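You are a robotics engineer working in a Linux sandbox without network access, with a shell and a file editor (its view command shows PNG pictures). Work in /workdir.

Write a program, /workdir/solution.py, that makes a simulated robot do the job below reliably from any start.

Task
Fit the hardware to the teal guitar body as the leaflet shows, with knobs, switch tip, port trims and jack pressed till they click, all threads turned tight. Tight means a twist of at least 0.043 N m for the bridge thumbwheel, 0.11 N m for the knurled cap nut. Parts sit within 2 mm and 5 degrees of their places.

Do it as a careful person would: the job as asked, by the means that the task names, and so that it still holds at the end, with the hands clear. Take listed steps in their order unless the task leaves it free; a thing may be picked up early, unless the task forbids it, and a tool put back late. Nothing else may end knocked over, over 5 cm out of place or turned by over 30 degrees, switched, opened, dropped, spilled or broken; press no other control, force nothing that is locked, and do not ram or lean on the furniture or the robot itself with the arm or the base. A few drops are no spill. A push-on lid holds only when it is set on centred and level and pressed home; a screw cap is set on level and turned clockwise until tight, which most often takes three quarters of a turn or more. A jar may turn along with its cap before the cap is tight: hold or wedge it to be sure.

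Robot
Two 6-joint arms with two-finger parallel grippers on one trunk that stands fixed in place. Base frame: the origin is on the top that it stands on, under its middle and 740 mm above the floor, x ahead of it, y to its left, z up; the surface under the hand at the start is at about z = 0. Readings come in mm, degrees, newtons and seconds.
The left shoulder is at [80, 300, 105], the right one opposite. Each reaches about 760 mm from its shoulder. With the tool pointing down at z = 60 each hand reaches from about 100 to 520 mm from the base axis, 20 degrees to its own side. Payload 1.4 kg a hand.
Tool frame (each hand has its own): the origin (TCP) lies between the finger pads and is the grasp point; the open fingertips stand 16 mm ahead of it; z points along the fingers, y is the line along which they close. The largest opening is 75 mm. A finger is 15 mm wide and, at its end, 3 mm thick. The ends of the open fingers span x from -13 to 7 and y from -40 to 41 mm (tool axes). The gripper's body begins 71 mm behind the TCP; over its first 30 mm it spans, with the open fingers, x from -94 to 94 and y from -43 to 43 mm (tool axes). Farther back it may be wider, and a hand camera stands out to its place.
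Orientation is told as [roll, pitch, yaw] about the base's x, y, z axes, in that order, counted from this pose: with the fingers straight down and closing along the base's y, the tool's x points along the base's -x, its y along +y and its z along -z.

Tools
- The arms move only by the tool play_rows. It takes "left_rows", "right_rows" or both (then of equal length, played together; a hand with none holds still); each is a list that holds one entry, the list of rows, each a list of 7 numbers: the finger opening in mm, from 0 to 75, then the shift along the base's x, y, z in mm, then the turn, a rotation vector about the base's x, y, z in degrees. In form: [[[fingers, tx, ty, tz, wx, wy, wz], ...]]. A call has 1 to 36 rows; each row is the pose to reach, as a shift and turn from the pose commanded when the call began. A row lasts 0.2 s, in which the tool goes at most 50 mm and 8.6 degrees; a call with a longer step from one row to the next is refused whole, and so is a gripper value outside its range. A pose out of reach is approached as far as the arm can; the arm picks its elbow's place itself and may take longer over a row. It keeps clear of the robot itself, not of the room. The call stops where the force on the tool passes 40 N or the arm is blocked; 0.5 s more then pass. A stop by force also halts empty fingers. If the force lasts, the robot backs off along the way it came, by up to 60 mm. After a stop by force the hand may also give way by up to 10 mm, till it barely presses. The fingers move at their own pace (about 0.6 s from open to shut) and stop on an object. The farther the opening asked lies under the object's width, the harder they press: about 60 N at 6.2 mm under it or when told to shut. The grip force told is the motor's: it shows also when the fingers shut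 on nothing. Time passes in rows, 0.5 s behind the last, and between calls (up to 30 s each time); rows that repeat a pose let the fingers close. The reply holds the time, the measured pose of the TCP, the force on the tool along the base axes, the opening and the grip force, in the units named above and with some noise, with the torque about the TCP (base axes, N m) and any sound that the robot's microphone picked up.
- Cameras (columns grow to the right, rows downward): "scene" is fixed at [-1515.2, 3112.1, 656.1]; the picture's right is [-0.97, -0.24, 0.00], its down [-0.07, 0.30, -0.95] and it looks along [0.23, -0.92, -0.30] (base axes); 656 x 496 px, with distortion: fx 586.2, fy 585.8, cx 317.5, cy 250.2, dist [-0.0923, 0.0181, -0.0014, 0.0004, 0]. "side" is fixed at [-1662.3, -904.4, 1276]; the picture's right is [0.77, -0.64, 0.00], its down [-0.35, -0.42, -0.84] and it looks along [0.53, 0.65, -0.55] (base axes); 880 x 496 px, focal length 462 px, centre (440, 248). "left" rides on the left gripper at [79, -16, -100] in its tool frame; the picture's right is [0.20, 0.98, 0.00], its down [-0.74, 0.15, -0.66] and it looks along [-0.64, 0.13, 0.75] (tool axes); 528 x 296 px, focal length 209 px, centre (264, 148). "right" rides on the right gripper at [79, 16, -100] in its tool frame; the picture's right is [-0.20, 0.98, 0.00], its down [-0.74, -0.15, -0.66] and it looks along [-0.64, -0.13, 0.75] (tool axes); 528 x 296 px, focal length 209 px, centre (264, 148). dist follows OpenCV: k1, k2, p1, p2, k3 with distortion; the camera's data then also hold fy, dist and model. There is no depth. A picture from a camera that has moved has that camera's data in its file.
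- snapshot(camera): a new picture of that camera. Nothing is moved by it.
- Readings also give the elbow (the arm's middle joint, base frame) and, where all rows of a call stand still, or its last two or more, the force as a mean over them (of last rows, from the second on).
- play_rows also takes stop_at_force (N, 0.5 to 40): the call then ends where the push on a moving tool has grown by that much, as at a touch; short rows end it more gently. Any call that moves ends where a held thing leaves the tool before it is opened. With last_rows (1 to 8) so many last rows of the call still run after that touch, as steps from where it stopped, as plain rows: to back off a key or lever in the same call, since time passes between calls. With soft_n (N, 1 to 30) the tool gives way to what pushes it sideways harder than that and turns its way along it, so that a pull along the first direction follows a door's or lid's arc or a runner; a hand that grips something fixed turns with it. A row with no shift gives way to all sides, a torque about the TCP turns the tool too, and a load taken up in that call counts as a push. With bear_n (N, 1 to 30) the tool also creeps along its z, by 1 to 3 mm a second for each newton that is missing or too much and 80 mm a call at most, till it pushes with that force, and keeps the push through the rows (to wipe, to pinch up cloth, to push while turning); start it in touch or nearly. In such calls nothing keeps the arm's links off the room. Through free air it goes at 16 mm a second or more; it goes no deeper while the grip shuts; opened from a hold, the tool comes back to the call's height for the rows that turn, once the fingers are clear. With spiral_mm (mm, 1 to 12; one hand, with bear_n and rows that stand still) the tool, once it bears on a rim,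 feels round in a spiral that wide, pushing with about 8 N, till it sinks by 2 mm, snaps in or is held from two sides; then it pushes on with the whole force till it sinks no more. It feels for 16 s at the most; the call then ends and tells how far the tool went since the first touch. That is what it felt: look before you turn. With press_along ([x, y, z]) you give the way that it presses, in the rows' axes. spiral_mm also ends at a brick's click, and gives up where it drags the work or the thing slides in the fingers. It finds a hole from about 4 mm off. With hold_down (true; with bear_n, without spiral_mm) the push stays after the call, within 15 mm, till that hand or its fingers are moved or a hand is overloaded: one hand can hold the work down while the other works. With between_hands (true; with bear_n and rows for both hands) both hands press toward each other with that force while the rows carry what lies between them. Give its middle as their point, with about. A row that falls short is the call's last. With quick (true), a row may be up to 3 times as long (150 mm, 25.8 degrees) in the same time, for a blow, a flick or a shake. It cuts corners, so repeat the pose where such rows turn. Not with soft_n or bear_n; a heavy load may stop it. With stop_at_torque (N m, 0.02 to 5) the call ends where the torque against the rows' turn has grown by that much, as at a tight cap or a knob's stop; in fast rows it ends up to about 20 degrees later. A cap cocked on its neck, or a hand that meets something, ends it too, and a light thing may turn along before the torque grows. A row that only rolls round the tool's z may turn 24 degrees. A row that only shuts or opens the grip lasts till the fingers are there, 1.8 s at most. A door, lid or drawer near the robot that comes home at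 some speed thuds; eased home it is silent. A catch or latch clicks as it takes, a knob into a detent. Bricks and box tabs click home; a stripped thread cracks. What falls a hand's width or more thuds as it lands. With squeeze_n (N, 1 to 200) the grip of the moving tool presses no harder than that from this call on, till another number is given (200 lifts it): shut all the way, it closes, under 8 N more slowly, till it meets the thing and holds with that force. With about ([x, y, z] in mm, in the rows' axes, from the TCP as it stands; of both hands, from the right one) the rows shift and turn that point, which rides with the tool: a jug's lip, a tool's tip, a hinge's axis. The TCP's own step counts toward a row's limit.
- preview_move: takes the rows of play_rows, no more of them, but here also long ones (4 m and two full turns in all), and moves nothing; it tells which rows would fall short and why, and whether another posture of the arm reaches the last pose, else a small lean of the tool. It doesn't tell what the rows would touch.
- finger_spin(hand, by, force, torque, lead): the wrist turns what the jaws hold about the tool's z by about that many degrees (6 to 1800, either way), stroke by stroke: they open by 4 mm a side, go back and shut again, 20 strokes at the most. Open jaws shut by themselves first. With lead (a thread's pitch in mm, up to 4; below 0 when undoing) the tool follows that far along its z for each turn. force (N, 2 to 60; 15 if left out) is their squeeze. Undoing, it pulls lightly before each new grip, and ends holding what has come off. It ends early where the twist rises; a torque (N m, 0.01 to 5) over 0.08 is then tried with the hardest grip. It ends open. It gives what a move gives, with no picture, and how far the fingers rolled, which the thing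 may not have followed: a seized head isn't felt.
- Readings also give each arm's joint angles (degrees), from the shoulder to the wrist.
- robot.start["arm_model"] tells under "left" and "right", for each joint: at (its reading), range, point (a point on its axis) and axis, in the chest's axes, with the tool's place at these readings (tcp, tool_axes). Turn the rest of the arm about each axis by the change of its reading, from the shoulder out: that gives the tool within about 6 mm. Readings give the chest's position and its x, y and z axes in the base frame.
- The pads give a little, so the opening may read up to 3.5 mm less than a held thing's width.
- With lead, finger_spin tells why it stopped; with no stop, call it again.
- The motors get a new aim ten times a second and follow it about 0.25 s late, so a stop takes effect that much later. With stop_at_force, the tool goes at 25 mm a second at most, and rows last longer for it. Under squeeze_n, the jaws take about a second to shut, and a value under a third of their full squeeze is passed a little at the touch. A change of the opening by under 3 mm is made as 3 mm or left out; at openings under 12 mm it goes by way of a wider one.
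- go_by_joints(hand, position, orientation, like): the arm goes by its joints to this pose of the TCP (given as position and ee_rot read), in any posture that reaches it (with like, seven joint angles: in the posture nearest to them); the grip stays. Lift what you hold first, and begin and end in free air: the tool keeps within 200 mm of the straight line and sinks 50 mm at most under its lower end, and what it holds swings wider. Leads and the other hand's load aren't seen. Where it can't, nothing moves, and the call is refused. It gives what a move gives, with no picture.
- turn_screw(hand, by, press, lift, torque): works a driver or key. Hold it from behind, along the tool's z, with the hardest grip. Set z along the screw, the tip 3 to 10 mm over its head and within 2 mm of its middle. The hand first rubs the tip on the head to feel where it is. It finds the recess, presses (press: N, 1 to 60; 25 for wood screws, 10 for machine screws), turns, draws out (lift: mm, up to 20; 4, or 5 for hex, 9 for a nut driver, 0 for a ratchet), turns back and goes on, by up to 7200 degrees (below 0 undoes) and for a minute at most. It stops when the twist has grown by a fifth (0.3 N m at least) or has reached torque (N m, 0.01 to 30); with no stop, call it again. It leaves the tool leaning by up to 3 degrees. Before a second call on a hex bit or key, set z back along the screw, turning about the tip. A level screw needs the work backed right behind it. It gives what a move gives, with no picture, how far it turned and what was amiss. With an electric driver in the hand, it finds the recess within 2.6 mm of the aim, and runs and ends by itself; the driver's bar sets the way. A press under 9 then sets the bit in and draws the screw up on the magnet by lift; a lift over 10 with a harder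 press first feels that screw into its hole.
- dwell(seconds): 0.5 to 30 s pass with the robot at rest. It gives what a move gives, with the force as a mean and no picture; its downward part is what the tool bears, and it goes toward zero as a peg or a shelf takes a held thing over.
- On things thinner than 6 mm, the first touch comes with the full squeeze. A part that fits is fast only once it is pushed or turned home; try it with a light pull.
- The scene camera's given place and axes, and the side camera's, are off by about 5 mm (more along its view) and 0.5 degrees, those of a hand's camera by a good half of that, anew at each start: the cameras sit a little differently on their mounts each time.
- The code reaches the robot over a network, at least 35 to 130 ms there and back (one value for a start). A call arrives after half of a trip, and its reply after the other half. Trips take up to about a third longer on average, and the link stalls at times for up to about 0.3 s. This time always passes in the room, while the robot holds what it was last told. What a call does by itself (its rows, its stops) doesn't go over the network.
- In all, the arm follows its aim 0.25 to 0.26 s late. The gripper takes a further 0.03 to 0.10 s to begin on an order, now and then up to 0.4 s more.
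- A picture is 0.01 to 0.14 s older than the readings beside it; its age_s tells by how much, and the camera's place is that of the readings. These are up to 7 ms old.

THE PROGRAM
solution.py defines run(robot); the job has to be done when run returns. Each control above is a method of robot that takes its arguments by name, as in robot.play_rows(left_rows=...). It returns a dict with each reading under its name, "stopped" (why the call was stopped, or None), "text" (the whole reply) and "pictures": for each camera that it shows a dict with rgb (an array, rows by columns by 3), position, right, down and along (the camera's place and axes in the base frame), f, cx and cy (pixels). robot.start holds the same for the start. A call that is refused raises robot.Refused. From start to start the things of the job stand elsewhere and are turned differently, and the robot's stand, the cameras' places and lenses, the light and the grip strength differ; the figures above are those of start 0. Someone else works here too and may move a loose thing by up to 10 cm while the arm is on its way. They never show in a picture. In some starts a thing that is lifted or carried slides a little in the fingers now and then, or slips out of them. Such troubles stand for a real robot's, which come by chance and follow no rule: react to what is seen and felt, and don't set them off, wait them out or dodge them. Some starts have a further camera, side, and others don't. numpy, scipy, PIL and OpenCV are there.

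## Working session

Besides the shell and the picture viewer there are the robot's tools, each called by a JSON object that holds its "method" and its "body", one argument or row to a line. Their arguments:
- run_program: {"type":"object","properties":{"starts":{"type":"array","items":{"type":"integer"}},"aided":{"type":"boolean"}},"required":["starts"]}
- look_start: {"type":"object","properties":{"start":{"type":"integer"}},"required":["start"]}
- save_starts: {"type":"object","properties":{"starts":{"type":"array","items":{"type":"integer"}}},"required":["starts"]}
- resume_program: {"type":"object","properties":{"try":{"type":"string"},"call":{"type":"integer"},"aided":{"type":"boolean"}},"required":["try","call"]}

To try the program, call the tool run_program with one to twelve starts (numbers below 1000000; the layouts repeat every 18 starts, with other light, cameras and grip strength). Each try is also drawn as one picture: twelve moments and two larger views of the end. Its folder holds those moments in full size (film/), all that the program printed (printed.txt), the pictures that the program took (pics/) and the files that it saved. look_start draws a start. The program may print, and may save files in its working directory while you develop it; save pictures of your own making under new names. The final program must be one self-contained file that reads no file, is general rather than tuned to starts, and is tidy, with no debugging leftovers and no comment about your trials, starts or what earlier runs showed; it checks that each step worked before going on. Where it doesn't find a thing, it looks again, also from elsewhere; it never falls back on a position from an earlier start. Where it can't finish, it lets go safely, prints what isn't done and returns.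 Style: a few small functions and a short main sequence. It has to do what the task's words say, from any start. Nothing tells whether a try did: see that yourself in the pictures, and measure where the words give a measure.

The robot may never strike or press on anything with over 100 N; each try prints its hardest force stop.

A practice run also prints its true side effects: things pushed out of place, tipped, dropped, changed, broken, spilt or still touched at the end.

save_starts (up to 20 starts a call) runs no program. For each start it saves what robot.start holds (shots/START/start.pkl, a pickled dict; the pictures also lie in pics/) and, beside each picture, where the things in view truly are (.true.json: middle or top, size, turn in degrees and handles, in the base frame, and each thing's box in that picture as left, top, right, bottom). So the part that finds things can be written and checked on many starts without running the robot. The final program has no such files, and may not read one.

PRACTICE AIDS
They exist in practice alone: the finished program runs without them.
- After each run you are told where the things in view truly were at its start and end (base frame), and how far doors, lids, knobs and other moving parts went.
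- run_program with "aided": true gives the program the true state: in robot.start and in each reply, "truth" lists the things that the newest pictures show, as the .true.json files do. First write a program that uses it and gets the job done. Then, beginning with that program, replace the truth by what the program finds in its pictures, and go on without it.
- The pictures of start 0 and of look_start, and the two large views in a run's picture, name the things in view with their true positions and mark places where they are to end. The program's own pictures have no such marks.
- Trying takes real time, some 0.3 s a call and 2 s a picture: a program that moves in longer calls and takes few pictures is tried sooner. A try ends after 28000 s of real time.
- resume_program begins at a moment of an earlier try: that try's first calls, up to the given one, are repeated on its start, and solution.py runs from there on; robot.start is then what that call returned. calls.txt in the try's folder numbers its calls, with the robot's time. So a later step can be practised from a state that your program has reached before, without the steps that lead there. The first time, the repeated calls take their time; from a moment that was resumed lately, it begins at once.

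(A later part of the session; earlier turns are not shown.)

{"method": "run_program", "body": {
  "starts": [114,115,116,117,118,119,120,121,122,123],
  "aided": true
}}

```text
start 114: the program ran to its end; ended at 507 s after 293 calls; force stops 0; side effects: none; picture: runs/033_start114/film.png
truly, at the start (base frame, mm): open black pickup middle [442.0, 55.0, 12.0], turned -175.0 degrees; covered silver pickup middle [103.0, -54.0, 12.0], turned -79.0 degrees; pickup ring middle [60.0, 140.0, 4.0], turned -89.0 degrees; pickup ring middle [234.0, -210.0, 4.0], turned 50.0 degrees; gold bridge middle [374.0, 675.0, 6.0], turned 3.0 degrees; silver tailpiece middle [445.0, 562.0, 6.0], turned -52.0 degrees; control panel middle [558.0, 806.0, 18.0], turned -11.0 degrees; black knob middle [303.0, 531.0, 9.0], turned -42.0 degrees; black knob middle [339.0, 595.0, 9.0], turned 16.0 degrees; amber switch tip middle [451.0, -42.0, 29.0], turned -93.0 degrees; jack socket middle [561.0, -6.0, 10.0], turned 159.0 degrees; large port trim middle [244.0, 749.0, 8.0], turned 170.0 degrees; small port trim middle [484.0, 640.0, 8.0], turned 129.0 degrees; teal guitar body middle [358.0, 301.0, 29.0], turned -90.0 degrees; lid middle [615.0, -250.0, 88.0], turned -90.0 degrees; hardware leaflet middle [644.0, 300.0, 133.0], turned -90.0 degrees
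truly, at the end (base frame, mm): open black pickup middle [442.0, 55.0, 12.0], turned -175.0 degrees; covered silver pickup middle [103.0, -54.0, 12.0], turned -79.0 degrees; pickup ring middle [60.0, 140.0, 4.0], turned -89.0 degrees; pickup ring middle [234.0, -210.0, 4.0], turned 50.0 degrees; gold bridge middle [374.0, 675.0, 6.0], turned 3.0 degrees; silver tailpiece middle [445.0, 562.0, 6.0], turned -52.0 degrees; control panel middle [558.0, 806.0, 18.0], turned -11.0 degrees; black knob middle [311.0, 530.0, 9.0], turned -41.0 degrees; knurled cap nut middle [417.0, 433.0, 46.0], turned -136.0 degrees; jack socket middle [215.0, 375.0, 31.0], turned 146.0 degrees; large port trim middle [244.0, 749.0, 8.0], turned 170.0 degrees; teal guitar body middle [358.0, 301.0, 29.0], turned -90.0 degrees; hardware leaflet middle [644.0, 300.0, 133.0], turned -90.0 degrees

start 115: the program ran to its end; ended at 604 s after 420 calls; force stops 0; side effects: none; picture: runs/033_start115/film.png
truly, at the start (base frame, mm): open black pickup middle [446.0, 18.0, 12.0], turned 89.0 degrees; covered silver pickup middle [601.0, -97.0, 12.0], turned -70.0 degrees; pickup ring middle [300.0, -225.0, 4.0], turned 8.0 degrees; pickup ring middle [127.0, 57.0, 4.0], turned 80.0 degrees; gold bridge middle [177.0, 517.0, 6.0], turned 77.0 degrees; silver tailpiece middle [532.0, 643.0, 6.0], turned 29.0 degrees; control panel middle [383.0, 575.0, 18.0], turned 40.0 degrees; black knob middle [527.0, 548.0, 9.0], turned -169.0 degrees; knurled cap nut middle [392.0, -91.0, 27.0], turned -85.0 degrees; amber switch tip middle [432.0, -88.0, 29.0], turned -85.0 degrees; large port trim middle [246.0, 740.0, 8.0], turned -40.0 degrees; small port trim middle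 [535.0, 781.0, 8.0], turned -84.0 degrees; teal guitar body middle [358.0, 301.0, 29.0], turned -90.0 degrees; lid middle [615.0, -250.0, 88.0], turned -90.0 degrees; hardware leaflet middle [644.0, 300.0, 133.0], turned -90.0 degrees; peg board middle [372.0, -93.0, 13.0], turned -85.0 degrees
truly, at the end (base frame, mm): open black pickup middle [446.0, 18.0, 12.0], turned 89.0 degrees; covered silver pickup middle [601.0, -97.0, 12.0], turned -70.0 degrees; pickup ring middle [300.0, -225.0, 4.0], turned 8.0 degrees; pickup ring middle [127.0, 57.0, 4.0], turned 80.0 degrees; gold bridge middle [177.0, 517.0, 6.0], turned 77.0 degrees; silver tailpiece middle [532.0, 643.0, 6.0], turned 29.0 degrees; control panel middle [383.0, 575.0, 18.0], turned 40.0 degrees; black knob middle [406.0, 707.0, 9.0], turned -85.0 degrees; black knob middle [527.0, 548.0, 9.0], turned -169.0 degrees; amber switch tip middle [431.0, -88.0, 29.0], turned -85.0 degrees; jack socket middle [215.0, 375.0, 31.0], turned -130.0 degrees; large port trim middle [246.0, 740.0, 8.0], turned -40.0 degrees; small port trim middle [535.0, 781.0, 8.0], turned -84.0 degrees; teal guitar body middle [358.0, 301.0, 29.0], turned -90.0 degrees; hardware leaflet middle [644.0, 300.0, 133.0], turned -90.0 degrees

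start 116: the program ran to its end; ended at 514 s after 305 calls; force stops 0; side effects: none; picture: runs/033_start116/film.png
truly, at the start (base frame, mm): open black pickup middle [78.0, -455.0, 12.0], turned -148.0 degrees; covered silver pickup middle [257.0, -608.0, 12.0], turned -97.0 degrees; pickup ring middle [325.0, -809.0, 4.0], turned -132.0 degrees; pickup ring middle [450.0, -547.0, 4.0], turned 44.0 degrees; gold bridge middle [352.0, 235.0, 6.0], turned 102.0 degrees; silver tailpiece middle [525.0, 113.0, 6.0], turned 89.0 degrees; control panel middle [436.0, -79.0, 18.0], turned -1.0 degrees; black knob middle [513.0, 50.0, 9.0], turned -42.0 degrees; black knob middle [477.0, 166.0, 9.0], turned 2.0 degrees; jack socket middle [551.0, -669.0, 10.0], turned 150.0 degrees; large port trim middle [419.0, 66.0, 8.0], turned 164.0 degrees; teal guitar body middle [358.0, -299.0, 29.0], turned -90.0 degrees; hardware leaflet middle [642.0, -187.0, 133.0], turned -91.0 degrees; peg board middle [367.0, -693.0, 13.0], turned -86.0 degrees
truly, at the end (base frame, mm): open black pickup middle [78.0, -455.0, 12.0], turned -148.0 degrees; covered silver pickup middle [257.0, -608.0, 12.0], turned -97.0 degrees; pickup ring middle [325.0, -809.0, 4.0], turned -132.0 degrees; pickup ring middle [450.0, -547.0, 4.0], turned 44.0 degrees; gold bridge middle [352.0, 235.0, 6.0], turned 102.0 degrees; silver tailpiece middle [525.0, 113.0, 6.0], turned 89.0 degrees; control panel middle [436.0, -79.0, 18.0], turned -1.0 degrees; jack socket middle [215.0, -225.0, 31.0], turned 27.0 degrees; large port trim middle [419.0, 66.0, 8.0], turned 164.0 degrees; teal guitar body middle [358.0, -299.0, 29.0], turned -90.0 degrees; hardware leaflet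 middle [642.0, -187.0, 133.0], turned -91.0 degrees
FAILED the cap nut could not be fitted

start 117: the program ran to its end; ended at 717 s after 400 calls; force stops 0; side effects: none; picture: runs/033_start117/film.png
truly, at the start (base frame, mm): open black pickup middle [186.0, -159.0, 12.0], turned -8.0 degrees; covered silver pickup middle [291.0, -142.0, 12.0], turned -152.0 degrees; pickup ring middle [366.0, -254.0, 4.0], turned -89.0 degrees; pickup ring middle [528.0, -178.0, 4.0], turned 169.0 degrees; gold bridge middle [233.0, 401.0, 6.0], turned 2.0 degrees; silver tailpiece middle [323.0, 521.0, 6.0], turned 75.0 degrees; control panel middle [358.0, 415.0, 18.0], turned 155.0 degrees; black knob middle [229.0, 498.0, 9.0], turned 29.0 degrees; black knob middle [139.0, 209.0, 9.0], turned -120.0 degrees; black knob middle [486.0, 431.0, 9.0], turned 122.0 degrees; black knob middle [283.0, 311.0, 9.0], turned -151.0 degrees; bridge thumbwheel middle [178.0, -347.0, 23.0], turned -82.0 degrees; knurled cap nut middle [257.0, -336.0, 27.0], turned -82.0 degrees; bridge thumbwheel middle [217.0, -341.0, 23.0], turned -82.0 degrees; knurled cap nut middle [297.0, -330.0, 27.0], turned -82.0 degrees; amber switch tip middle [336.0, -325.0, 29.0], turned -82.0 degrees
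truly, at the end (base frame, mm): open black pickup middle [186.0, -159.0, 12.0], turned -8.0 degrees; covered silver pickup middle [358.0, -153.0, 12.0], turned -143.0 degrees; pickup ring middle [366.0, -254.0, 4.0], turned -89.0 degrees; pickup ring middle [528.0, -178.0, 4.0], turned 169.0 degrees; gold bridge middle [233.0, 401.0, 6.0], turned 2.0 degrees; silver tailpiece middle [323.0, 521.0, 6.0], turned 75.0 degrees; control panel middle [358.0, 415.0, 18.0], turned 155.0 degrees; black knob middle [229.0, 498.0, 9.0], turned 29.0 degrees; black knob middle [139.0, 209.0, 9.0], turned -120.0 degrees; black knob middle [486.0, 431.0, 9.0], turned 122.0 degrees; black knob middle [283.0, 311.0, 9.0], turned -151.0 degrees; bridge thumbwheel middle [178.0, -347.0, 23.0], turned -82.0 degrees; knurled cap nut middle [394.0, 212.0, 62.0], turned 158.0 degrees; bridge thumbwheel middle [217.0, -341.0, 23.0], turned -82.0 degrees; knurled cap nut middle [297.0, -330.0, 27.0], turned -82.0 degrees; jack socket middle [215.0, 175.0, 31.0], turned -131.0 degrees

start 118: the program ran to its end; ended at 607 s after 561 calls; force stops 0; side effects: hw tip is still touched; picture: runs/033_start118/film.png
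truly, at the start (base frame, mm): open black pickup middle [418.0, -553.0, 12.0], turned 82.0 degrees; covered silver pickup middle [321.0, -558.0, 12.0], turned -9.0 degrees; pickup ring middle [75.0, -517.0, 4.0], turned 15.0 degrees; pickup ring middle [581.0, -598.0, 4.0], turned -8.0 degrees; gold bridge middle [458.0, 1.0, 6.0], turned 173.0 degrees; silver tailpiece middle [353.0, -32.0, 6.0], turned -142.0 degrees; control panel middle [180.0, -6.0, 18.0], turned 169.0 degrees; black knob middle [442.0, 213.0, 9.0], turned -22.0 degrees; black knob middle [449.0, -84.0, 9.0], turned 117.0 degrees; black knob middle [495.0, 72.0, 9.0], turned -10.0 degrees; small port trim middle [383.0, 75.0, 8.0], turned 150.0 degrees; large port trim middle [384.0, 140.0, 8.0], turned 180.0 degrees; small port trim middle [480.0, 129.0, 8.0], turned -114.0 degrees; teal guitar body middle [358.0, -299.0, 29.0], turned -90.0 degrees; hardware leaflet middle [638.0, -301.0, 133.0], turned -90.0 degrees
truly, at the end (base frame, mm): open black pickup middle [418.0, -553.0, 12.0], turned 82.0 degrees; covered silver pickup middle [321.0, -558.0, 12.0], turned -9.0 degrees; pickup ring middle [75.0, -517.0, 4.0], turned 15.0 degrees; pickup ring middle [581.0, -598.0, 4.0], turned -8.0 degrees; gold bridge middle [458.0, 1.0, 6.0], turned 173.0 degrees; silver tailpiece middle [353.0, -32.0, 6.0], turned -142.0 degrees; control panel middle [255.0, -242.0, 39.0], turned -90.0 degrees; black knob middle [449.0, -84.0, 9.0], turned 117.0 degrees; black knob middle [75.0, -124.0, 9.0], turned 75.0 degrees; amber switch tip middle [257.0, -308.0, 71.0], turned 113.0 degrees; large port trim middle [384.0, 140.0, 8.0], turned 180.0 degrees; teal guitar body middle [357.0, -300.0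, 29.0], turned -90.0 degrees; hardware leaflet middle [638.0, -301.0, 133.0], turned -90.0 degrees; peg board middle [292.0, -737.0, 13.0], turned -101.0 degrees
f.arm.settle(self.tool_at((*aside, start)), 0.6, 2)
    ~~~~~~~~~~~~~~~^^^^^^^^^^^^^^^^^^^^^^^^^^^^^^^^^^^^^^^
  File "solution.py", line 1350, in settle
    self.check(self.reach(stepped(self.tool, miss * (1 if size > 2 else 0.7))))
               ~~~~~~~~~~^^^^^^^^^^^^^^^^^^^^^^^^^^^^^^^^^^^^^^^^^^^^^^^^^^^^^
  File "solution.py", line 1293, in reach
    return self.play([step * min(k / count, 1) for k in range(1, count + 2)], **options)
           ~~~~~~~~~^^^^^^^^^^^^^^^^^^^^^^^^^^^^^^^^^^^^^^^^^^^^^^^^^^^^^^^^^^^^^^^^^^^^
  File "solution.py", line 2556, in _capped
    if len(_LOG) > 560: raise KeyError('call cap')
                        ^^^^^^^^^^^^^^^^^^^^^^^^^^
KeyError: 'call cap'

start 119: the program ran to its end; ended at 695 s after 561 calls; force stops 0; side effects: hw tip is still touched; picture: runs/033_start119/film.png
truly, at the start (base frame, mm): open black pickup middle [142.0, -584.0, 12.0], turned 3.0 degrees; covered silver pickup middle [407.0, -580.0, 12.0], turned -81.0 degrees; pickup ring middle [415.0, -817.0, 4.0], turned -41.0 degrees; pickup ring middle [339.0, -648.0, 4.0], turned 90.0 degrees; gold bridge middle [239.0, 34.0, 6.0], turned 150.0 degrees; silver tailpiece middle [350.0, 47.0, 6.0], turned 91.0 degrees; control panel middle [375.0, 168.0, 18.0], turned -82.0 degrees; black knob middle [533.0, 143.0, 9.0], turned -151.0 degrees; black knob middle [516.0, -61.0, 9.0], turned -31.0 degrees; jack socket middle [334.0, -539.0, 10.0], turned -32.0 degrees; large port trim middle [387.0, -68.0, 8.0], turned -14.0 degrees; small port trim middle [517.0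, 67.0, 8.0], turned 56.0 degrees; teal guitar body middle [358.0, -299.0, 29.0], turned -90.0 degrees; hardware leaflet middle [647.0, -322.0, 133.0], turned -90.0 degrees; peg board middle [365.0, -705.0, 13.0], turned -90.0 degrees
truly, at the end (base frame, mm): open black pickup middle [142.0, -584.0, 12.0], turned 3.0 degrees; covered silver pickup middle [407.0, -580.0, 12.0], turned -81.0 degrees; pickup ring middle [415.0, -817.0, 4.0], turned -41.0 degrees; pickup ring middle [339.0, -648.0, 4.0], turned 90.0 degrees; gold bridge middle [239.0, 34.0, 6.0], turned 150.0 degrees; silver tailpiece middle [350.0, 47.0, 6.0], turned 91.0 degrees; control panel middle [262.0, -236.0, 39.0], turned -91.0 degrees; black knob middle [533.0, 143.0, 9.0], turned -151.0 degrees; black knob middle [454.0, -1.0, 9.0], turned -108.0 degrees; black knob middle [114.0, -104.0, 9.0], turned -54.0 degrees; black knob middle [516.0, -61.0, 9.0], turned -31.0 degrees; amber switch tip middle [261.0, -300.0, 69.0], turned -73.0 degrees; small port trim middle [106.0, -7.0, 8.0], turned 164.0 degrees; large port trim middle [387.0, -68.0, 8.0], turned -14.0 degrees; small port trim middle [517.0, 67.0, 8.0], turned 56.0 degrees; teal guitar body middle [362.0, -296.0, 29.0], turned -91.0 degrees
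sh(self.height - floor)
               ~~~~~~~~~~~~~^^^^^^^^^^^^^^^^^^^^^
  File "solution.py", line 1308, in push
    self.rise(-step)
    ~~~~~~~~~^^^^^^^
  File "solution.py", line 1297, in rise
    self.check(self.reach(flat(z=height) @ self.tool, 6))
               ~~~~~~~~~~^^^^^^^^^^^^^^^^^^^^^^^^^^^^^^^
  File "solution.py", line 1293, in reach
    return self.play([step * min(k / count, 1) for k in range(1, count + 2)], **options)
           ~~~~~~~~~^^^^^^^^^^^^^^^^^^^^^^^^^^^^^^^^^^^^^^^^^^^^^^^^^^^^^^^^^^^^^^^^^^^^
  File "solution.py", line 2556, in _capped
    if len(_LOG) > 560: raise KeyError('call cap')
                        ^^^^^^^^^^^^^^^^^^^^^^^^^^
KeyError: 'call cap'

start 120: the program ran to its end; ended at 445 s after 261 calls; force stops 0; side effects: none; picture: runs/033_start120/film.png
truly, at the start (base frame, mm): open black pickup middle [58.0, -494.0, 12.0], turned -22.0 degrees; covered silver pickup middle [280.0, -833.0, 12.0], turned -5.0 degrees; pickup ring middle [290.0, -537.0, 4.0], turned -98.0 degrees; pickup ring middle [143.0, -698.0, 4.0], turned 5.0 degrees; silver tailpiece middle [120.0, 79.0, 6.0], turned -1.0 degrees; control panel middle [463.0, 233.0, 18.0], turned 171.0 degrees; black knob middle [380.0, 62.0, 9.0], turned 46.0 degrees; black knob middle [443.0, 89.0, 9.0], turned 116.0 degrees; amber switch tip middle [444.0, -700.0, 29.0], turned -88.0 degrees; jack socket middle [417.0, -517.0, 10.0], turned -5.0 degrees; large port trim middle [464.0, -30.0, 8.0], turned 118.0 degrees; small port trim middle [390.0, -81.0, 8.0], turned -14.0 degrees; teal guitar body middle [358.0, -299.0, 29.0], turned -90.0 degrees; hardware leaflet middle [637.0, -278.0, 133.0], turned -90.0 degrees; peg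 board middle [384.0, -702.0, 13.0], turned -88.0 degrees
truly, at the end (base frame, mm): open black pickup middle [58.0, -494.0, 12.0], turned -22.0 degrees; covered silver pickup middle [280.0, -833.0, 12.0], turned -5.0 degrees; pickup ring middle [290.0, -537.0, 4.0], turned -98.0 degrees; pickup ring middle [143.0, -698.0, 4.0], turned 5.0 degrees; gold bridge middle [62.0, -157.0, 6.0], turned 142.0 degrees; silver tailpiece middle [120.0, 79.0, 6.0], turned -1.0 degrees; control panel middle [463.0, 233.0, 18.0], turned 171.0 degrees; knurled cap nut middle [378.0, 163.0, 7.0], turned 23.0 degrees; knurled cap nut middle [394.0, -188.0, 62.0], turned 157.0 degrees; jack socket middle [215.0, -225.0, 31.0], turned -118.0 degrees; large port trim middle [464.0, -30.0, 8.0], turned 118.0 degrees; small port trim middle [390.0, -81.0, 8.0], turned -14.0 degrees; teal guitar body middle [358.0, -299.0, 29.0], turned -90.0 degrees; hardware leaflet middle [637.0, -278.0, 133.0], turned -90.0 degrees

start 121: the program ran to its end; ended at 535 s after 298 calls; force stops 0; side effects: none; picture: runs/033_start121/film.png
truly, at the start (base frame, mm): open black pickup middle [475.0, -547.0, 12.0], turned 179.0 degrees; covered silver pickup middle [399.0, -631.0, 12.0], turned -110.0 degrees; pickup ring middle [61.0, -502.0, 4.0], turned -58.0 degrees; pickup ring middle [652.0, -567.0, 4.0], turned 62.0 degrees; gold bridge middle [148.0, 90.0, 6.0], turned -20.0 degrees; silver tailpiece middle [352.0, 230.0, 6.0], turned -140.0 degrees; control panel middle [361.0, -46.0, 18.0], turned 2.0 degrees; black knob middle [96.0, -106.0, 9.0], turned -66.0 degrees; black knob middle [216.0, 98.0, 9.0], turned 94.0 degrees; black knob middle [494.0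, -55.0, 9.0], turned 79.0 degrees; black knob middle [146.0, -103.0, 9.0], turned -73.0 degrees; bridge thumbwheel middle [282.0, -789.0, 23.0], turned -65.0 degrees; knurled cap nut middle [355.0, -756.0, 27.0], turned -65.0 degrees; bridge thumbwheel middle [319.0, -772.0, 23.0], turned -65.0 degrees; knurled cap nut middle [391.0, -739.0, 27.0], turned -65.0 degrees; jack socket middle [381.0, -542.0, 10.0], turned -51.0 degrees
truly, at the end (base frame, mm): open black pickup middle [475.0, -547.0, 12.0], turned 179.0 degrees; covered silver pickup middle [399.0, -631.0, 12.0], turned -110.0 degrees; pickup ring middle [61.0, -502.0, 4.0], turned -58.0 degrees; pickup ring middle [652.0, -567.0, 4.0], turned 62.0 degrees; gold bridge middle [148.0, 90.0, 6.0], turned -20.0 degrees; silver tailpiece middle [352.0, 230.0, 6.0], turned -140.0 degrees; control panel middle [361.0, -46.0, 18.0], turned 2.0 degrees; black knob middle [96.0, -106.0, 9.0], turned -66.0 degrees; black knob middle [216.0, 98.0, 9.0], turned 94.0 degrees; black knob middle [494.0, -55.0, 9.0], turned 79.0 degrees; black knob middle [146.0, -103.0, 9.0], turned -73.0 degrees; knurled cap nut middle [394.0, -188.0, 62.0], turned -176.0 degrees; jack socket middle [215.0, -225.0, 31.0], turned -28.0 degrees; small port trim middle [355.0, 87.0, 8.0], turned 140.0 degrees; large port trim middle [539.0, 124.0, 8.0], turned 50.0 degrees; small port trim middle [442.0, 221.0, 8.0], turned 89.0 degrees

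start 122: the program ran to its end; ended at 492 s after 294 calls; force stops 0; side effects: none; picture: runs/033_start122/film.png
truly, at the start (base frame, mm): open black pickup middle [127.0, -154.0, 12.0], turned 39.0 degrees; covered silver pickup middle [392.0, -398.0, 12.0], turned -113.0 degrees; pickup ring middle [285.0, -183.0, 4.0], turned -165.0 degrees; pickup ring middle [407.0, -162.0, 4.0], turned -97.0 degrees; gold bridge middle [557.0, 416.0, 6.0], turned 135.0 degrees; silver tailpiece middle [346.0, 320.0, 6.0], turned 91.0 degrees; control panel middle [374.0, 405.0, 18.0], turned 4.0 degrees; black knob middle [464.0, 454.0, 9.0], turned 78.0 degrees; black knob middle [399.0, 547.0, 9.0], turned -157.0 degrees; black knob middle [526.0, 351.0, 9.0], turned -48.0 degrees; knurled cap nut middle [345.0, -305.0, 27.0], turned -90.0 degrees; knurled cap nut middle [385.0, -305.0, 27.0], turned -90.0 degrees; amber switch tip middle [425.0, -305.0, 29.0], turned -90.0 degrees; large port trim middle [293.0, 497.0, 8.0], turned -102.0 degrees; small port trim middle [394.0, 495.0, 8.0], turned -168.0 degrees; peg board middle [365.0, -305.0, 13.0], turned -90.0 degrees
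truly, at the end (base frame, mm): open black pickup middle [127.0, -154.0, 12.0], turned 39.0 degrees; covered silver pickup middle [392.0, -398.0, 12.0], turned -113.0 degrees; pickup ring middle [285.0, -183.0, 4.0], turned -165.0 degrees; pickup ring middle [407.0, -162.0, 4.0], turned -97.0 degrees; gold bridge middle [557.0, 416.0, 6.0], turned 135.0 degrees; silver tailpiece middle [346.0, 320.0, 6.0], turned 91.0 degrees; control panel middle [374.0, 405.0, 18.0], turned 4.0 degrees; black knob middle [399.0, 547.0, 9.0], turned -157.0 degrees; black knob middle [156.0, 288.0, 9.0], turned 133.0 degrees; knurled cap nut middle [391.0, 213.0, 62.0], turned 154.0 degrees; jack socket middle [213.0, 174.0, 31.0], turned 177.0 degrees; small port trim middle [383.0, 631.0, 8.0], turned 143.0 degrees; large port trim middle [293.0, 497.0, 8.0], turned -102.0 degrees; small port trim middle [394.0, 495.0, 8.0], turned -168.0 degrees; teal guitar body middle [356.0, 102.0, 29.0], turned -89.0 degrees; hardware leaflet middle [645.0, 98.0, 133.0], turned -89.0 degrees

start 123: the program ran to its end; ended at 561 s after 304 calls; force stops 0; side effects: none; picture: runs/033_start123/film.png
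truly, at the start (base frame, mm): open black pickup middle [134.0, -23.0, 12.0], turned 101.0 degrees; covered silver pickup middle [289.0, -289.0, 12.0], turned -88.0 degrees; pickup ring middle [374.0, -68.0, 4.0], turned -13.0 degrees; pickup ring middle [471.0, -88.0, 4.0], turned -93.0 degrees; gold bridge middle [363.0, 547.0, 6.0], turned -37.0 degrees; silver tailpiece middle [449.0, 442.0, 6.0], turned 97.0 degrees; control panel middle [201.0, 616.0, 18.0], turned -109.0 degrees; black knob middle [282.0, 597.0, 9.0], turned 102.0 degrees; black knob middle [438.0, 675.0, 9.0], turned -132.0 degrees; black knob middle [652.0, 570.0, 9.0], turned -70.0 degrees; black knob middle [291.0, 503.0, 9.0], turned 167.0 degrees; knurled cap nut middle [359.0, -199.0, 27.0], turned -91.0 degrees; amber switch tip middle [399.0, -200.0, 29.0], turned -91.0 degrees; jack socket middle [399.0, -293.0, 10.0], turned -65.0 degrees; small port trim middle [445.0, 541.0, 8.0], turned -171.0 degrees; large port trim middle [491.0, 677.0, 8.0], turned -91.0 degrees
truly, at the end (base frame, mm): open black pickup middle [134.0, -23.0, 12.0], turned 101.0 degrees; covered silver pickup middle [289.0, -289.0, 12.0], turned -88.0 degrees; pickup ring middle [374.0, -68.0, 4.0], turned -13.0 degrees; pickup ring middle [471.0, -88.0, 4.0], turned -93.0 degrees; gold bridge middle [363.0, 547.0, 6.0], turned -37.0 degrees; silver tailpiece middle [449.0, 442.0, 6.0], turned 97.0 degrees; control panel middle [201.0, 616.0, 18.0], turned -109.0 degrees; black knob middle [282.0, 597.0, 9.0], turned 102.0 degrees; black knob middle [442.0, 679.0, 9.0], turned -134.0 degrees; black knob middle [291.0, 503.0, 9.0], turned 167.0 degrees; knurled cap nut middle [352.0, 802.0, 7.0],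 turned 127.0 degrees; jack socket middle [215.0, 275.0, 31.0], turned -164.0 degrees; small port trim middle [445.0, 541.0, 8.0], turned -171.0 degrees; large port trim middle [491.0, 677.0, 8.0], turned -91.0 degrees; small port trim middle [295.0, 453.0, 8.0], turned 86.0 degrees; teal guitar body middle [358.0, 201.0, 29.0], turned -90.0 degrees
```

```bash
cd /workdir; for s in 114 115 116 117 120 121 122 123; do echo "== $s"; grep -E " (DROP|HUNT|TRUTH|PRINT|PLAN|BORE|put down|CHECKPOINT|SHOVE|PROBE)" runs/033_start$s/log.txt | cut -c1-150; done
```

```text
== 114
73 PLAN cap nut left 5.16 True 0.00 0.00 [356.4 -42.4 20.0] 29 0.00 0.00
89 DROP cap nut way [-85.1 303.9 -8.95] [257.1 612.1 28.9] 51.8
92 PRINT Mishap: injected slip.
110 HUNT cap nut 8 0.59 [273.2 610.1 -0.00] 0.00 0.00 False
110 TRUTH after cap nut (((282.0 615.0 8.00) 89 -69.0) ((412.0 -40.0 27.0) 0 -93.0))
110 PLAN cap nut left 0.53 True 0.00 0.00 [273.2 610.1 -0.00] 29 0.00 0.00
114 BORE cap nut -0.04
134 PROBE cap nut -4.65 [-0.38 0.39 -0.84] [-7.08 -5.33 4.15 -0.88 0.14 -0.18] [-3.50 -2.10 7.20]
149 CHECKPOINT cap nut real 272 cpu 38
149 PLAN jack left 295.2 False 34.0 34.0 [533.8 -6.42 7.15] 35 80.5 80.5
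168 put down [218.3 680.2 7.22] 80.5 [0.90 -0.70 1.10]
169 PLAN jack left 130.3 True 39.0 41.5 [215.5 681.8 7.22] 35 80.5 0.00
183 DROP jack way [149.5 -365.9 -9.59] [486.3 -59.8 28.3] 80.4
186 PRINT Mishap: injected slip.
192 HUNT jack 2 0.68 [487.5 -61.5 20.4] 86.4 80.5 True
192 TRUTH after jack (((491.0 -44.0 23.0) 81 -108.0))
192 PLAN jack left 226.2 False 34.0 50.0 [487.5 -61.5 20.4] 35 86.4 2.50
207 put down [247.7 535.6 8.01] 2.50 [-0.50 -2.10 0.50]
208 PLAN jack left 0.00 True 0.00 0.00 [248.7 534.9 0.00] 35 0.00 0.00
211 PRINT Mishap: the jack is gone.
211 PLAN jack left 188.9 False 0.00 0.00 [246.6 530.5 7.22] 35 80.5 80.5
227 put down [218.3 536.2 7.22] 80.5 [-0.30 -0.20 2.50]
228 PLAN jack left 128.7 True 39.0 41.5 [218.6 535.4 7.22] 35 80.5 0.00
253 PROBE jack 0.71 [-0.06 -0.17 -0.98] [-2.04 -4.47 21.7 -1.40 0.11 0.30] [1.10 0.20 3.80]
293 CHECKPOINT jack real 529 cpu 64
== 115
70 PLAN cap nut left 21.8 True 10.0 10.0 [345.1 -97.5 19.9] 29 0.00 0.00
85 DROP cap nut way [-90.2 303.6 -12.1] [255.8 612.5 25.8] 42.1
88 PRINT Mishap: injected slip.
98 HUNT cap nut 4 0.62 [302.6 603.4 -0.00] 0.00 0.00 False
98 TRUTH after cap nut (((309.0 606.0 8.00) 89 -5.00) ((392.0 -91.0 27.0) 0 -85.0))
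98 PLAN cap nut left 0.30 True 0.00 0.00 [302.6 603.4 -0.00] 29 0.00 0.00
103 BORE cap nut -0.44
116 PROBE cap nut -1.49 [-0.35 0.40 -0.85] [-3.43 -2.61 7.31 -0.18 -0.01 -0.04] [0.50 1.70 8.60]
177 PROBE cap nut 0.04 [-0.35 0.40 -0.84] [-4.41 -2.46 8.84 0.04 0.12 -0.00] [-0.20 0.40 9.80]
240 PROBE cap nut 0.01 [-0.34 0.38 -0.86] [-1.99 -6.44 8.81 -0.35 -0.34 0.13] [1.40 1.90 10.1]
267 PROBE cap nut -1.27 [-0.34 0.38 -0.86] [-4.44 -2.42 7.53 0.09 0.12 -0.08] [0.80 2.20 9.80]
281 CHECKPOINT cap nut real 413 cpu 35
281 PLAN jack left 193.0 False 0.00 0.00 [232.8 11.6 7.14] 35 80.5 80.5
298 put down [182.8 648.0 7.22] 80.5 [0.20 0.60 0.60]
299 PLAN jack left 133.1 True 39.0 41.5 [183.3 647.1 7.22] 35 80.5 0.00
312 DROP jack way [120.6 -410.4 -12.2] [465.4 -102.0 25.7] 80.3
315 PRINT Mishap: injected slip.
321 HUNT jack 2 0.71 [465.4 -101.6 21.2] 80.5 80.5 True
321 TRUTH after jack (((472.0 -84.0 24.0) 81 -137.0))
321 PLAN jack left 145.2 False 43.0 35.0 [465.4 -101.6 21.2] 35 80.5 2.50
330 PRINT Mishap: the left arm was stopped: stopped in row 5 (left hand): the held thing left the tool; the commanded pose is now the measured one.
344 HUNT jack 6 0.63 [461.7 -86.8 8.16] 21.9 0.00 True
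344 TRUTH after jack (((470.0 -80.0 22.0) 31 -115.0))
344 PLAN jack left 43.3 False 18.1 20.0 [461.7 -86.8 8.16] 35 21.9 0.00
362 put down [311.1 34.5 1.60] 0.00 [-2.20 1.40 -0.30]
363 PLAN jack left 0.05 True 0.00 0.00 [310.1 33.2 0.00] 35 0.00 0.00
385 PROBE jack -0.22 [0.51 -0.04 -0.86] [1.35 3.88 20.8 -0.21 -0.23 -0.41] [1.80 -1.70 13.3]
420 CHECKPOINT jack real 652 cpu 68
== 116
85 PLAN cap nut right 29.5 True 10.00 10.0 [351.2 -695.0 19.9] 29 0.00 0.00
97 DROP cap nut way [-105.6 -209.3 -10.8] [251.8 -497.0 27.2] 41.9
100 PRINT Mishap: injected slip.
106 HUNT cap nut 2 0.69 [254.1 -465.6 -0.00] 0.00 0.00 False
106 TRUTH after cap nut (((248.0 -465.0 7.00) 180 -21.0))
106 PLAN cap nut right 4.90 True 0.00 0.00 [254.1 -465.6 -0.00] 29 0.00 0.00
108 PRINT Mishap: something is in the way of the cap nut.
108 PLAN cap nut right 4.88 True 0.00 0.00 [254.8 -464.7 -0.00] 29 0.00 0.00
114 BORE cap nut 1.06
114 PRINT Mishap: the cap nut lies the other way up.
115 PLAN cap nut right 910.7 False 41.0 45.0 [254.5 -464.8 13.8] 29 180.0 94.0
120 BORE cap nut 0.00
120 PRINT Mishap: the cap nut lies the other way up.
121 PLAN cap nut right 10.0 False 0.00 0.00 [254.2 -464.8 0.04] 29 0.00 0.00
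125 BORE cap nut 1.08
125 PRINT Mishap: the cap nut lies the other way up.
126 PLAN cap nut right 910.7 False 41.0 45.0 [254.1 -464.8 13.8] 29 180.0 94.0
130 BORE cap nut 0.00
130 PRINT Mishap: the cap nut lies the other way up.
131 PLAN cap nut right 10.0 False 0.00 0.00 [254.0 -464.7 0.04] 29 0.00 0.00
135 BORE cap nut 1.23
135 PRINT Mishap: the cap nut lies the other way up.
136 PLAN cap nut right 910.7 False 41.0 45.0 [254.0 -464.7 13.8] 29 180.0 94.0
141 BORE cap nut -0.00
141 PRINT Mishap: the cap nut lies the other way up.
142 PLAN cap nut right 10.0 False 0.00 0.00 [253.9 -464.7 0.04] 29 0.00 0.00
148 BORE cap nut 1.81
148 PRINT Mishap: the cap nut lies the other way up.
149 PLAN cap nut right 910.7 False 41.0 45.0 [253.9 -464.8 13.9] 29 180.0 94.0
154 BORE cap nut -0.00
154 PRINT Mishap: the cap nut lies the other way up.
155 PLAN cap nut right 10.0 False 0.00 0.00 [253.9 -464.7 0.05] 29 0.00 0.00
159 BORE cap nut 1.44
159 PRINT Mishap: the cap nut lies the other way up.
160 PLAN cap nut right 910.7 False 41.0 45.0 [254.0 -464.8 13.9] 29 180.0 94.0
164 BORE cap nut -0.00
164 PRINT Mishap: the cap nut lies the other way up.
165 PLAN cap nut right 10.0 False 0.00 0.00 [254.0 -464.8 0.06] 29 0.00 0.00
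169 BORE cap nut 1.22
169 PRINT Mishap: the cap nut lies the other way up.
170 PLAN cap nut right 910.6 False 41.0 45.0 [253.9 -464.8 13.9] 29 180.0 94.0
175 BORE cap nut -0.00
175 PRINT Mishap: the cap nut lies the other way up.
176 PLAN cap nut right 10.0 False 0.00 0.00 [253.9 -464.8 0.06] 29 0.00 0.00
181 BORE cap nut 1.46
181 PRINT Mishap: the cap nut lies the other way up.
182 PLAN cap nut right 910.6 False 41.0 45.0 [253.9 -464.8 13.9] 29 180.0 94.0
186 BORE cap nut 0.00
186 PRINT Mishap: the cap nut lies the other way up.
187 PRINT FAILED the cap nut could not be fitted
187 CHECKPOINT cap nut real 364 cpu 58
187 PLAN jack right 361.0 False 39.0 39.0 [543.7 -662.6 7.22] 35 80.5 80.5
207 put down [227.2 43.4 7.22] 80.5 [-0.80 0.40 0.20]
208 PLAN jack right 147.3 True 34.0 46.5 [231.4 44.8 7.22] 35 80.5 0.00
221 DROP jack way [124.6 -410.0 -11.3] [481.2 -698.7 26.7] 80.3
224 PRINT Mishap: injected slip.
230 HUNT jack 2 0.67 [479.7 -699.1 21.2] 80.5 80.5 True
230 TRUTH after jack (((467.0 -687.0 23.0) 81 18.0))
230 PLAN jack right 149.2 False 43.0 35.0 [479.7 -699.1 21.2] 35 80.5 2.50
248 put down [281.7 -536.7 4.32] 2.50 [-0.60 -0.80 2.00]
249 PLAN jack right 0.02 True 0.00 0.00 [283.0 -534.9 0.00] 35 0.00 0.00
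267 PROBE jack 0.38 [0.51 -0.12 -0.85] [-0.90 4.02 21.4 -0.00 -0.11 0.00] [4.10 1.30 16.9]
305 CHECKPOINT jack real 547 cpu 78
== 117
122 HUNT cap nut 8 0.24 [394.0 207.6 38.0] 0.00 0.00 True
122 TRUTH after cap nut (((257.0 -336.0 27.0) 0 -82.0) ((297.0 -330.0 27.0) 0 -82.0))
233 PLAN cap nut right 60.5 False 0.00 0.00 [252.8 -338.2 20.0] 29 0.00 0.00
238 BORE cap nut -0.00
251 put down [168.0 0.00 0.00] 0.00 [0.10 -0.60 2.60]
252 PLAN cap nut left 0.47 True 0.00 0.00 [167.2 0.29 0.00] 29 0.00 0.00
260 BORE cap nut 0.05
267 DROP cap nut way [-94.6 503.0 -9.53] [257.1 612.2 28.3] 52.2
270 PRINT Mishap: injected slip.
276 HUNT cap nut 2 0.76 [257.7 614.1 -0.00] 0.00 0.00 False
276 TRUTH after cap nut (((258.0 617.0 7.00) 0 -162.0) ((297.0 -330.0 27.0) 0 -82.0))
276 PLAN cap nut left 0.25 True 0.00 0.00 [257.7 614.1 -0.00] 29 0.00 0.00
280 BORE cap nut 0.04
298 PROBE cap nut -1.98 [-0.11 0.53 -0.84] [-4.60 -0.22 6.82 -0.32 -0.03 0.27] [1.90 0.90 8.70]
312 CHECKPOINT cap nut real 572 cpu 76
312 PLAN jack right 173.1 False 0.00 0.00 [444.1 -284.7 7.24] 35 80.5 80.5
331 put down [247.4 -84.8 7.22] 80.5 [0.00 -0.60 2.20]
332 PLAN jack left 113.0 True 39.0 41.5 [247.5 -85.2 7.22] 35 80.5 0.00
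358 PROBE jack 1.76 [0.15 -0.02 -0.99] [5.17 -0.68 22.8 1.07 -1.20 -0.31] [-1.70 -0.20 4.20]
400 CHECKPOINT jack real 672 cpu 87
== 120
89 PLAN cap nut right 26.7 True 10.0 10.0 [354.8 -704.7 20.0] 29 0.00 0.00
103 DROP cap nut way [28.1 448.8 -5.96] [377.2 158.6 31.9] 42.9
106 PRINT Mishap: injected slip.
118 HUNT cap nut 5 0.62 [375.6 162.5 -0.00] 0.00 0.00 False
118 TRUTH after cap nut (((378.0 163.0 7.00) 0 23.0))
118 PLAN cap nut right 53.1 True 20.0 20.0 [395.0 -703.8 20.0] 29 0.00 0.00
124 BORE cap nut -0.00
138 PROBE cap nut -1.79 [-0.04 0.25 -0.97] [-2.59 -1.18 7.01 -0.48 -0.31 0.47] [1.10 2.40 4.60]
150 CHECKPOINT cap nut real 272 cpu 31
150 PLAN jack right 126.5 True 39.0 41.5 [418.4 -508.8 7.19] 35 80.5 0.00
160 DROP jack way [137.3 -425.2 -8.87] [480.2 -716.1 29.0] 80.4
163 PRINT Mishap: injected slip.
181 HUNT jack 8 0.62 [479.5 -716.2 21.2] 80.5 80.5 True
181 TRUTH after jack (((485.0 -700.0 23.0) 82 -132.0))
181 PLAN jack right 145.2 False 43.0 35.0 [479.5 -716.2 21.2] 35 80.5 2.50
201 put down [317.7 -75.3 4.32] 2.50 [-0.10 0.80 -0.90]
202 PLAN jack right 0.00 True 0.00 0.00 [319.6 -75.9 0.00] 35 0.00 0.00
223 PROBE jack -0.16 [0.23 0.45 -0.86] [-3.31 1.68 20.8 0.02 -0.43 -0.40] [2.20 1.70 12.0]
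261 CHECKPOINT jack real 496 cpu 64
== 121
84 PLAN cap nut right 77.0 True 28.0 28.0 [390.7 -735.5 20.0] 29 0.00 0.00
96 DROP cap nut way [-98.7 -211.1 -14.2] [252.2 -497.2 23.7] 23.9
99 PRINT Mishap: injected slip.
105 HUNT cap nut 2 0.70 [252.2 -493.3 -0.00] 0.00 0.00 False
105 TRUTH after cap nut (((355.0 -756.0 27.0) 0 -65.0) ((253.0 -495.0 7.00) 0 -69.0))
105 PLAN cap nut right 1.47 True 0.00 0.00 [252.2 -493.3 -0.00] 29 0.00 0.00
109 BORE cap nut 0.00
127 PROBE cap nut -1.07 [-0.09 -0.53 -0.84] [4.73 -0.19 7.73 0.26 -0.30 -0.30] [0.70 -0.70 9.40]
139 CHECKPOINT cap nut real 229 cpu 28
139 PLAN jack right 133.8 True 43.0 37.5 [393.4 -533.7 7.20] 35 80.5 0.00
151 DROP jack way [116.9 -430.1 -10.6] [469.0 -714.8 27.3] 80.6
154 PRINT Mishap: injected slip.
160 HUNT jack 2 0.66 [469.4 -714.1 21.2] 80.5 80.5 True
160 PLAN jack right 145.2 False 43.0 35.0 [469.4 -714.1 21.2] 35 80.5 2.50
169 PRINT Mishap: the right arm was stopped: stopped in row 6 (right hand): the held thing left the tool; the commanded pose is now the measured one.
187 HUNT jack 8 0.35 [431.4 -645.6 7.22] 80.5 80.5 False
187 PLAN jack right 1000033.0 True 54.0 26.5 [431.4 -645.6 7.22] 35 80.5 0.00
193 SHOVE jack 452.6 ([3.19 -35.9 0.00])
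219 HUNT jack 8 0.51 [431.7 -671.1 7.22] 80.5 80.5 False
219 PLAN jack right 350.9 False 21.0 21.0 [431.7 -671.1 7.22] 44 80.5 80.5
235 put down [168.0 -554.8 7.22] 80.5 [-0.70 0.90 -0.30]
236 PLAN jack right 133.7 True 43.0 37.5 [168.3 -554.5 7.22] 35 80.5 0.00
256 PROBE jack 0.85 [0.09 -0.00 -1.00] [-3.56 -4.82 21.8 -0.74 -0.14 0.21] [-0.90 0.80 4.10]
298 CHECKPOINT jack real 592 cpu 101
== 122
83 PLAN cap nut right 61.2 False 0.00 0.00 [329.3 -309.7 20.0] 29 0.00 0.00
99 put down [168.0 36.0 0.00] 0.00 [-0.20 -1.50 1.80]
100 PLAN cap nut left 1.25 True 0.00 0.00 [167.4 36.8 0.00] 29 0.00 0.00
115 DROP cap nut way [-83.6 468.7 -8.61] [256.8 576.0 29.3] 52.2
118 PRINT Mishap: injected slip.
124 HUNT cap nut 2 0.77 [257.3 575.9 -0.00] 0.00 0.00 False
124 TRUTH after cap nut (((270.0 579.0 7.00) 0 -159.0) ((385.0 -305.0 27.0) 0 -90.0))
124 PLAN cap nut left 0.95 True 0.00 0.00 [257.3 575.9 -0.00] 29 0.00 0.00
126 PRINT Mishap: the cap nut is gone.
132 HUNT cap nut 2 0.78 [214.5 506.1 -0.00] 0.00 0.00 False
132 TRUTH after cap nut (((226.0 510.0 7.00) 0 -170.0) ((385.0 -305.0 27.0) 0 -90.0))
132 PLAN cap nut left 0.90 True 0.00 0.00 [214.5 506.1 -0.00] 29 0.00 0.00
136 BORE cap nut 0.00
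152 PROBE cap nut -2.24 [-0.11 0.53 -0.84] [-4.40 0.17 6.56 -0.38 0.32 0.01] [-2.20 0.70 5.70]
208 CHECKPOINT cap nut real 348 cpu 37
208 PLAN jack right 191.9 False 10.00 10.0 [547.7 -198.6 7.21] 35 80.5 80.5
228 put down [211.4 -48.8 7.22] 80.5 [0.00 -0.70 1.10]
229 PLAN jack left 124.3 True 43.0 37.5 [212.3 -49.2 7.22] 35 80.5 0.00
251 PROBE jack 1.20 [0.09 -0.05 -0.99] [4.10 -3.97 22.2 0.37 -0.58 -0.13] [-0.90 -1.80 3.00]
294 CHECKPOINT jack real 477 cpu 46
== 123
74 PLAN cap nut left 93.6 True 28.0 28.0 [325.6 -198.3 20.0] 29 0.00 0.00
90 DROP cap nut way [19.5 521.7 -10.8] [378.6 732.3 27.0] 24.6
93 PRINT Mishap: injected slip.
111 HUNT cap nut 8 0.54 [360.5 800.8 -0.00] 0.00 0.00 False
111 TRUTH after cap nut (((352.0 802.0 7.00) 0 127.0) ((359.0 -199.0 27.0) 0 -91.0))
111 PLAN cap nut right 62.1 False 0.00 0.00 [366.0 -199.5 19.9] 29 0.00 0.00
116 BORE cap nut -0.00
127 put down [204.0 72.0 0.00] 0.00 [0.10 1.00 0.00]
128 PLAN cap nut left 2.14 True 0.00 0.00 [203.2 71.6 0.00] 29 0.00 0.00
135 BORE cap nut 0.00
153 PROBE cap nut -1.42 [-0.06 -0.55 -0.84] [4.23 -0.90 7.38 0.29 -0.02 0.05] [1.20 -1.50 6.50]
169 CHECKPOINT cap nut real 316 cpu 40
169 PLAN jack right 177.8 False 0.00 0.00 [419.6 -293.9 7.16] 35 80.5 80.5
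180 PRINT Mishap: the right arm was stopped: stopped in row 7 (right hand): the held thing left the tool; the commanded pose is now the measured one.
201 HUNT jack 8 0.40 [225.4 -132.8 7.22] 80.5 80.5 False
201 TRUTH after jack (((204.0 -131.0 10.0) 80 61.0))
201 PLAN jack left 117.6 True 39.0 41.5 [225.4 -132.8 7.22] 35 80.5 0.00
213 DROP jack way [97.6 -423.8 -9.69] [456.1 -213.1 28.1] 80.8
216 PRINT Mishap: injected slip.
226 HUNT jack 3 0.66 [456.7 -213.2 21.2] 80.5 80.5 True
226 TRUTH after jack (((441.0 -203.0 23.0) 83 40.0))
226 PLAN jack right 149.2 False 43.0 35.0 [456.7 -213.2 21.2] 35 80.5 2.50
243 put down [317.7 -39.3 4.32] 2.50 [1.20 1.00 -0.80]
244 PLAN jack left 0.61 True 0.00 0.00 [318.5 -39.7 0.00] 35 0.00 0.00
268 PROBE jack 0.22 [0.41 0.32 -0.86] [-2.44 3.52 21.2 -0.19 -0.48 -0.29] [1.80 0.50 12.5]
304 CHECKPOINT jack real 586 cpu 84
```

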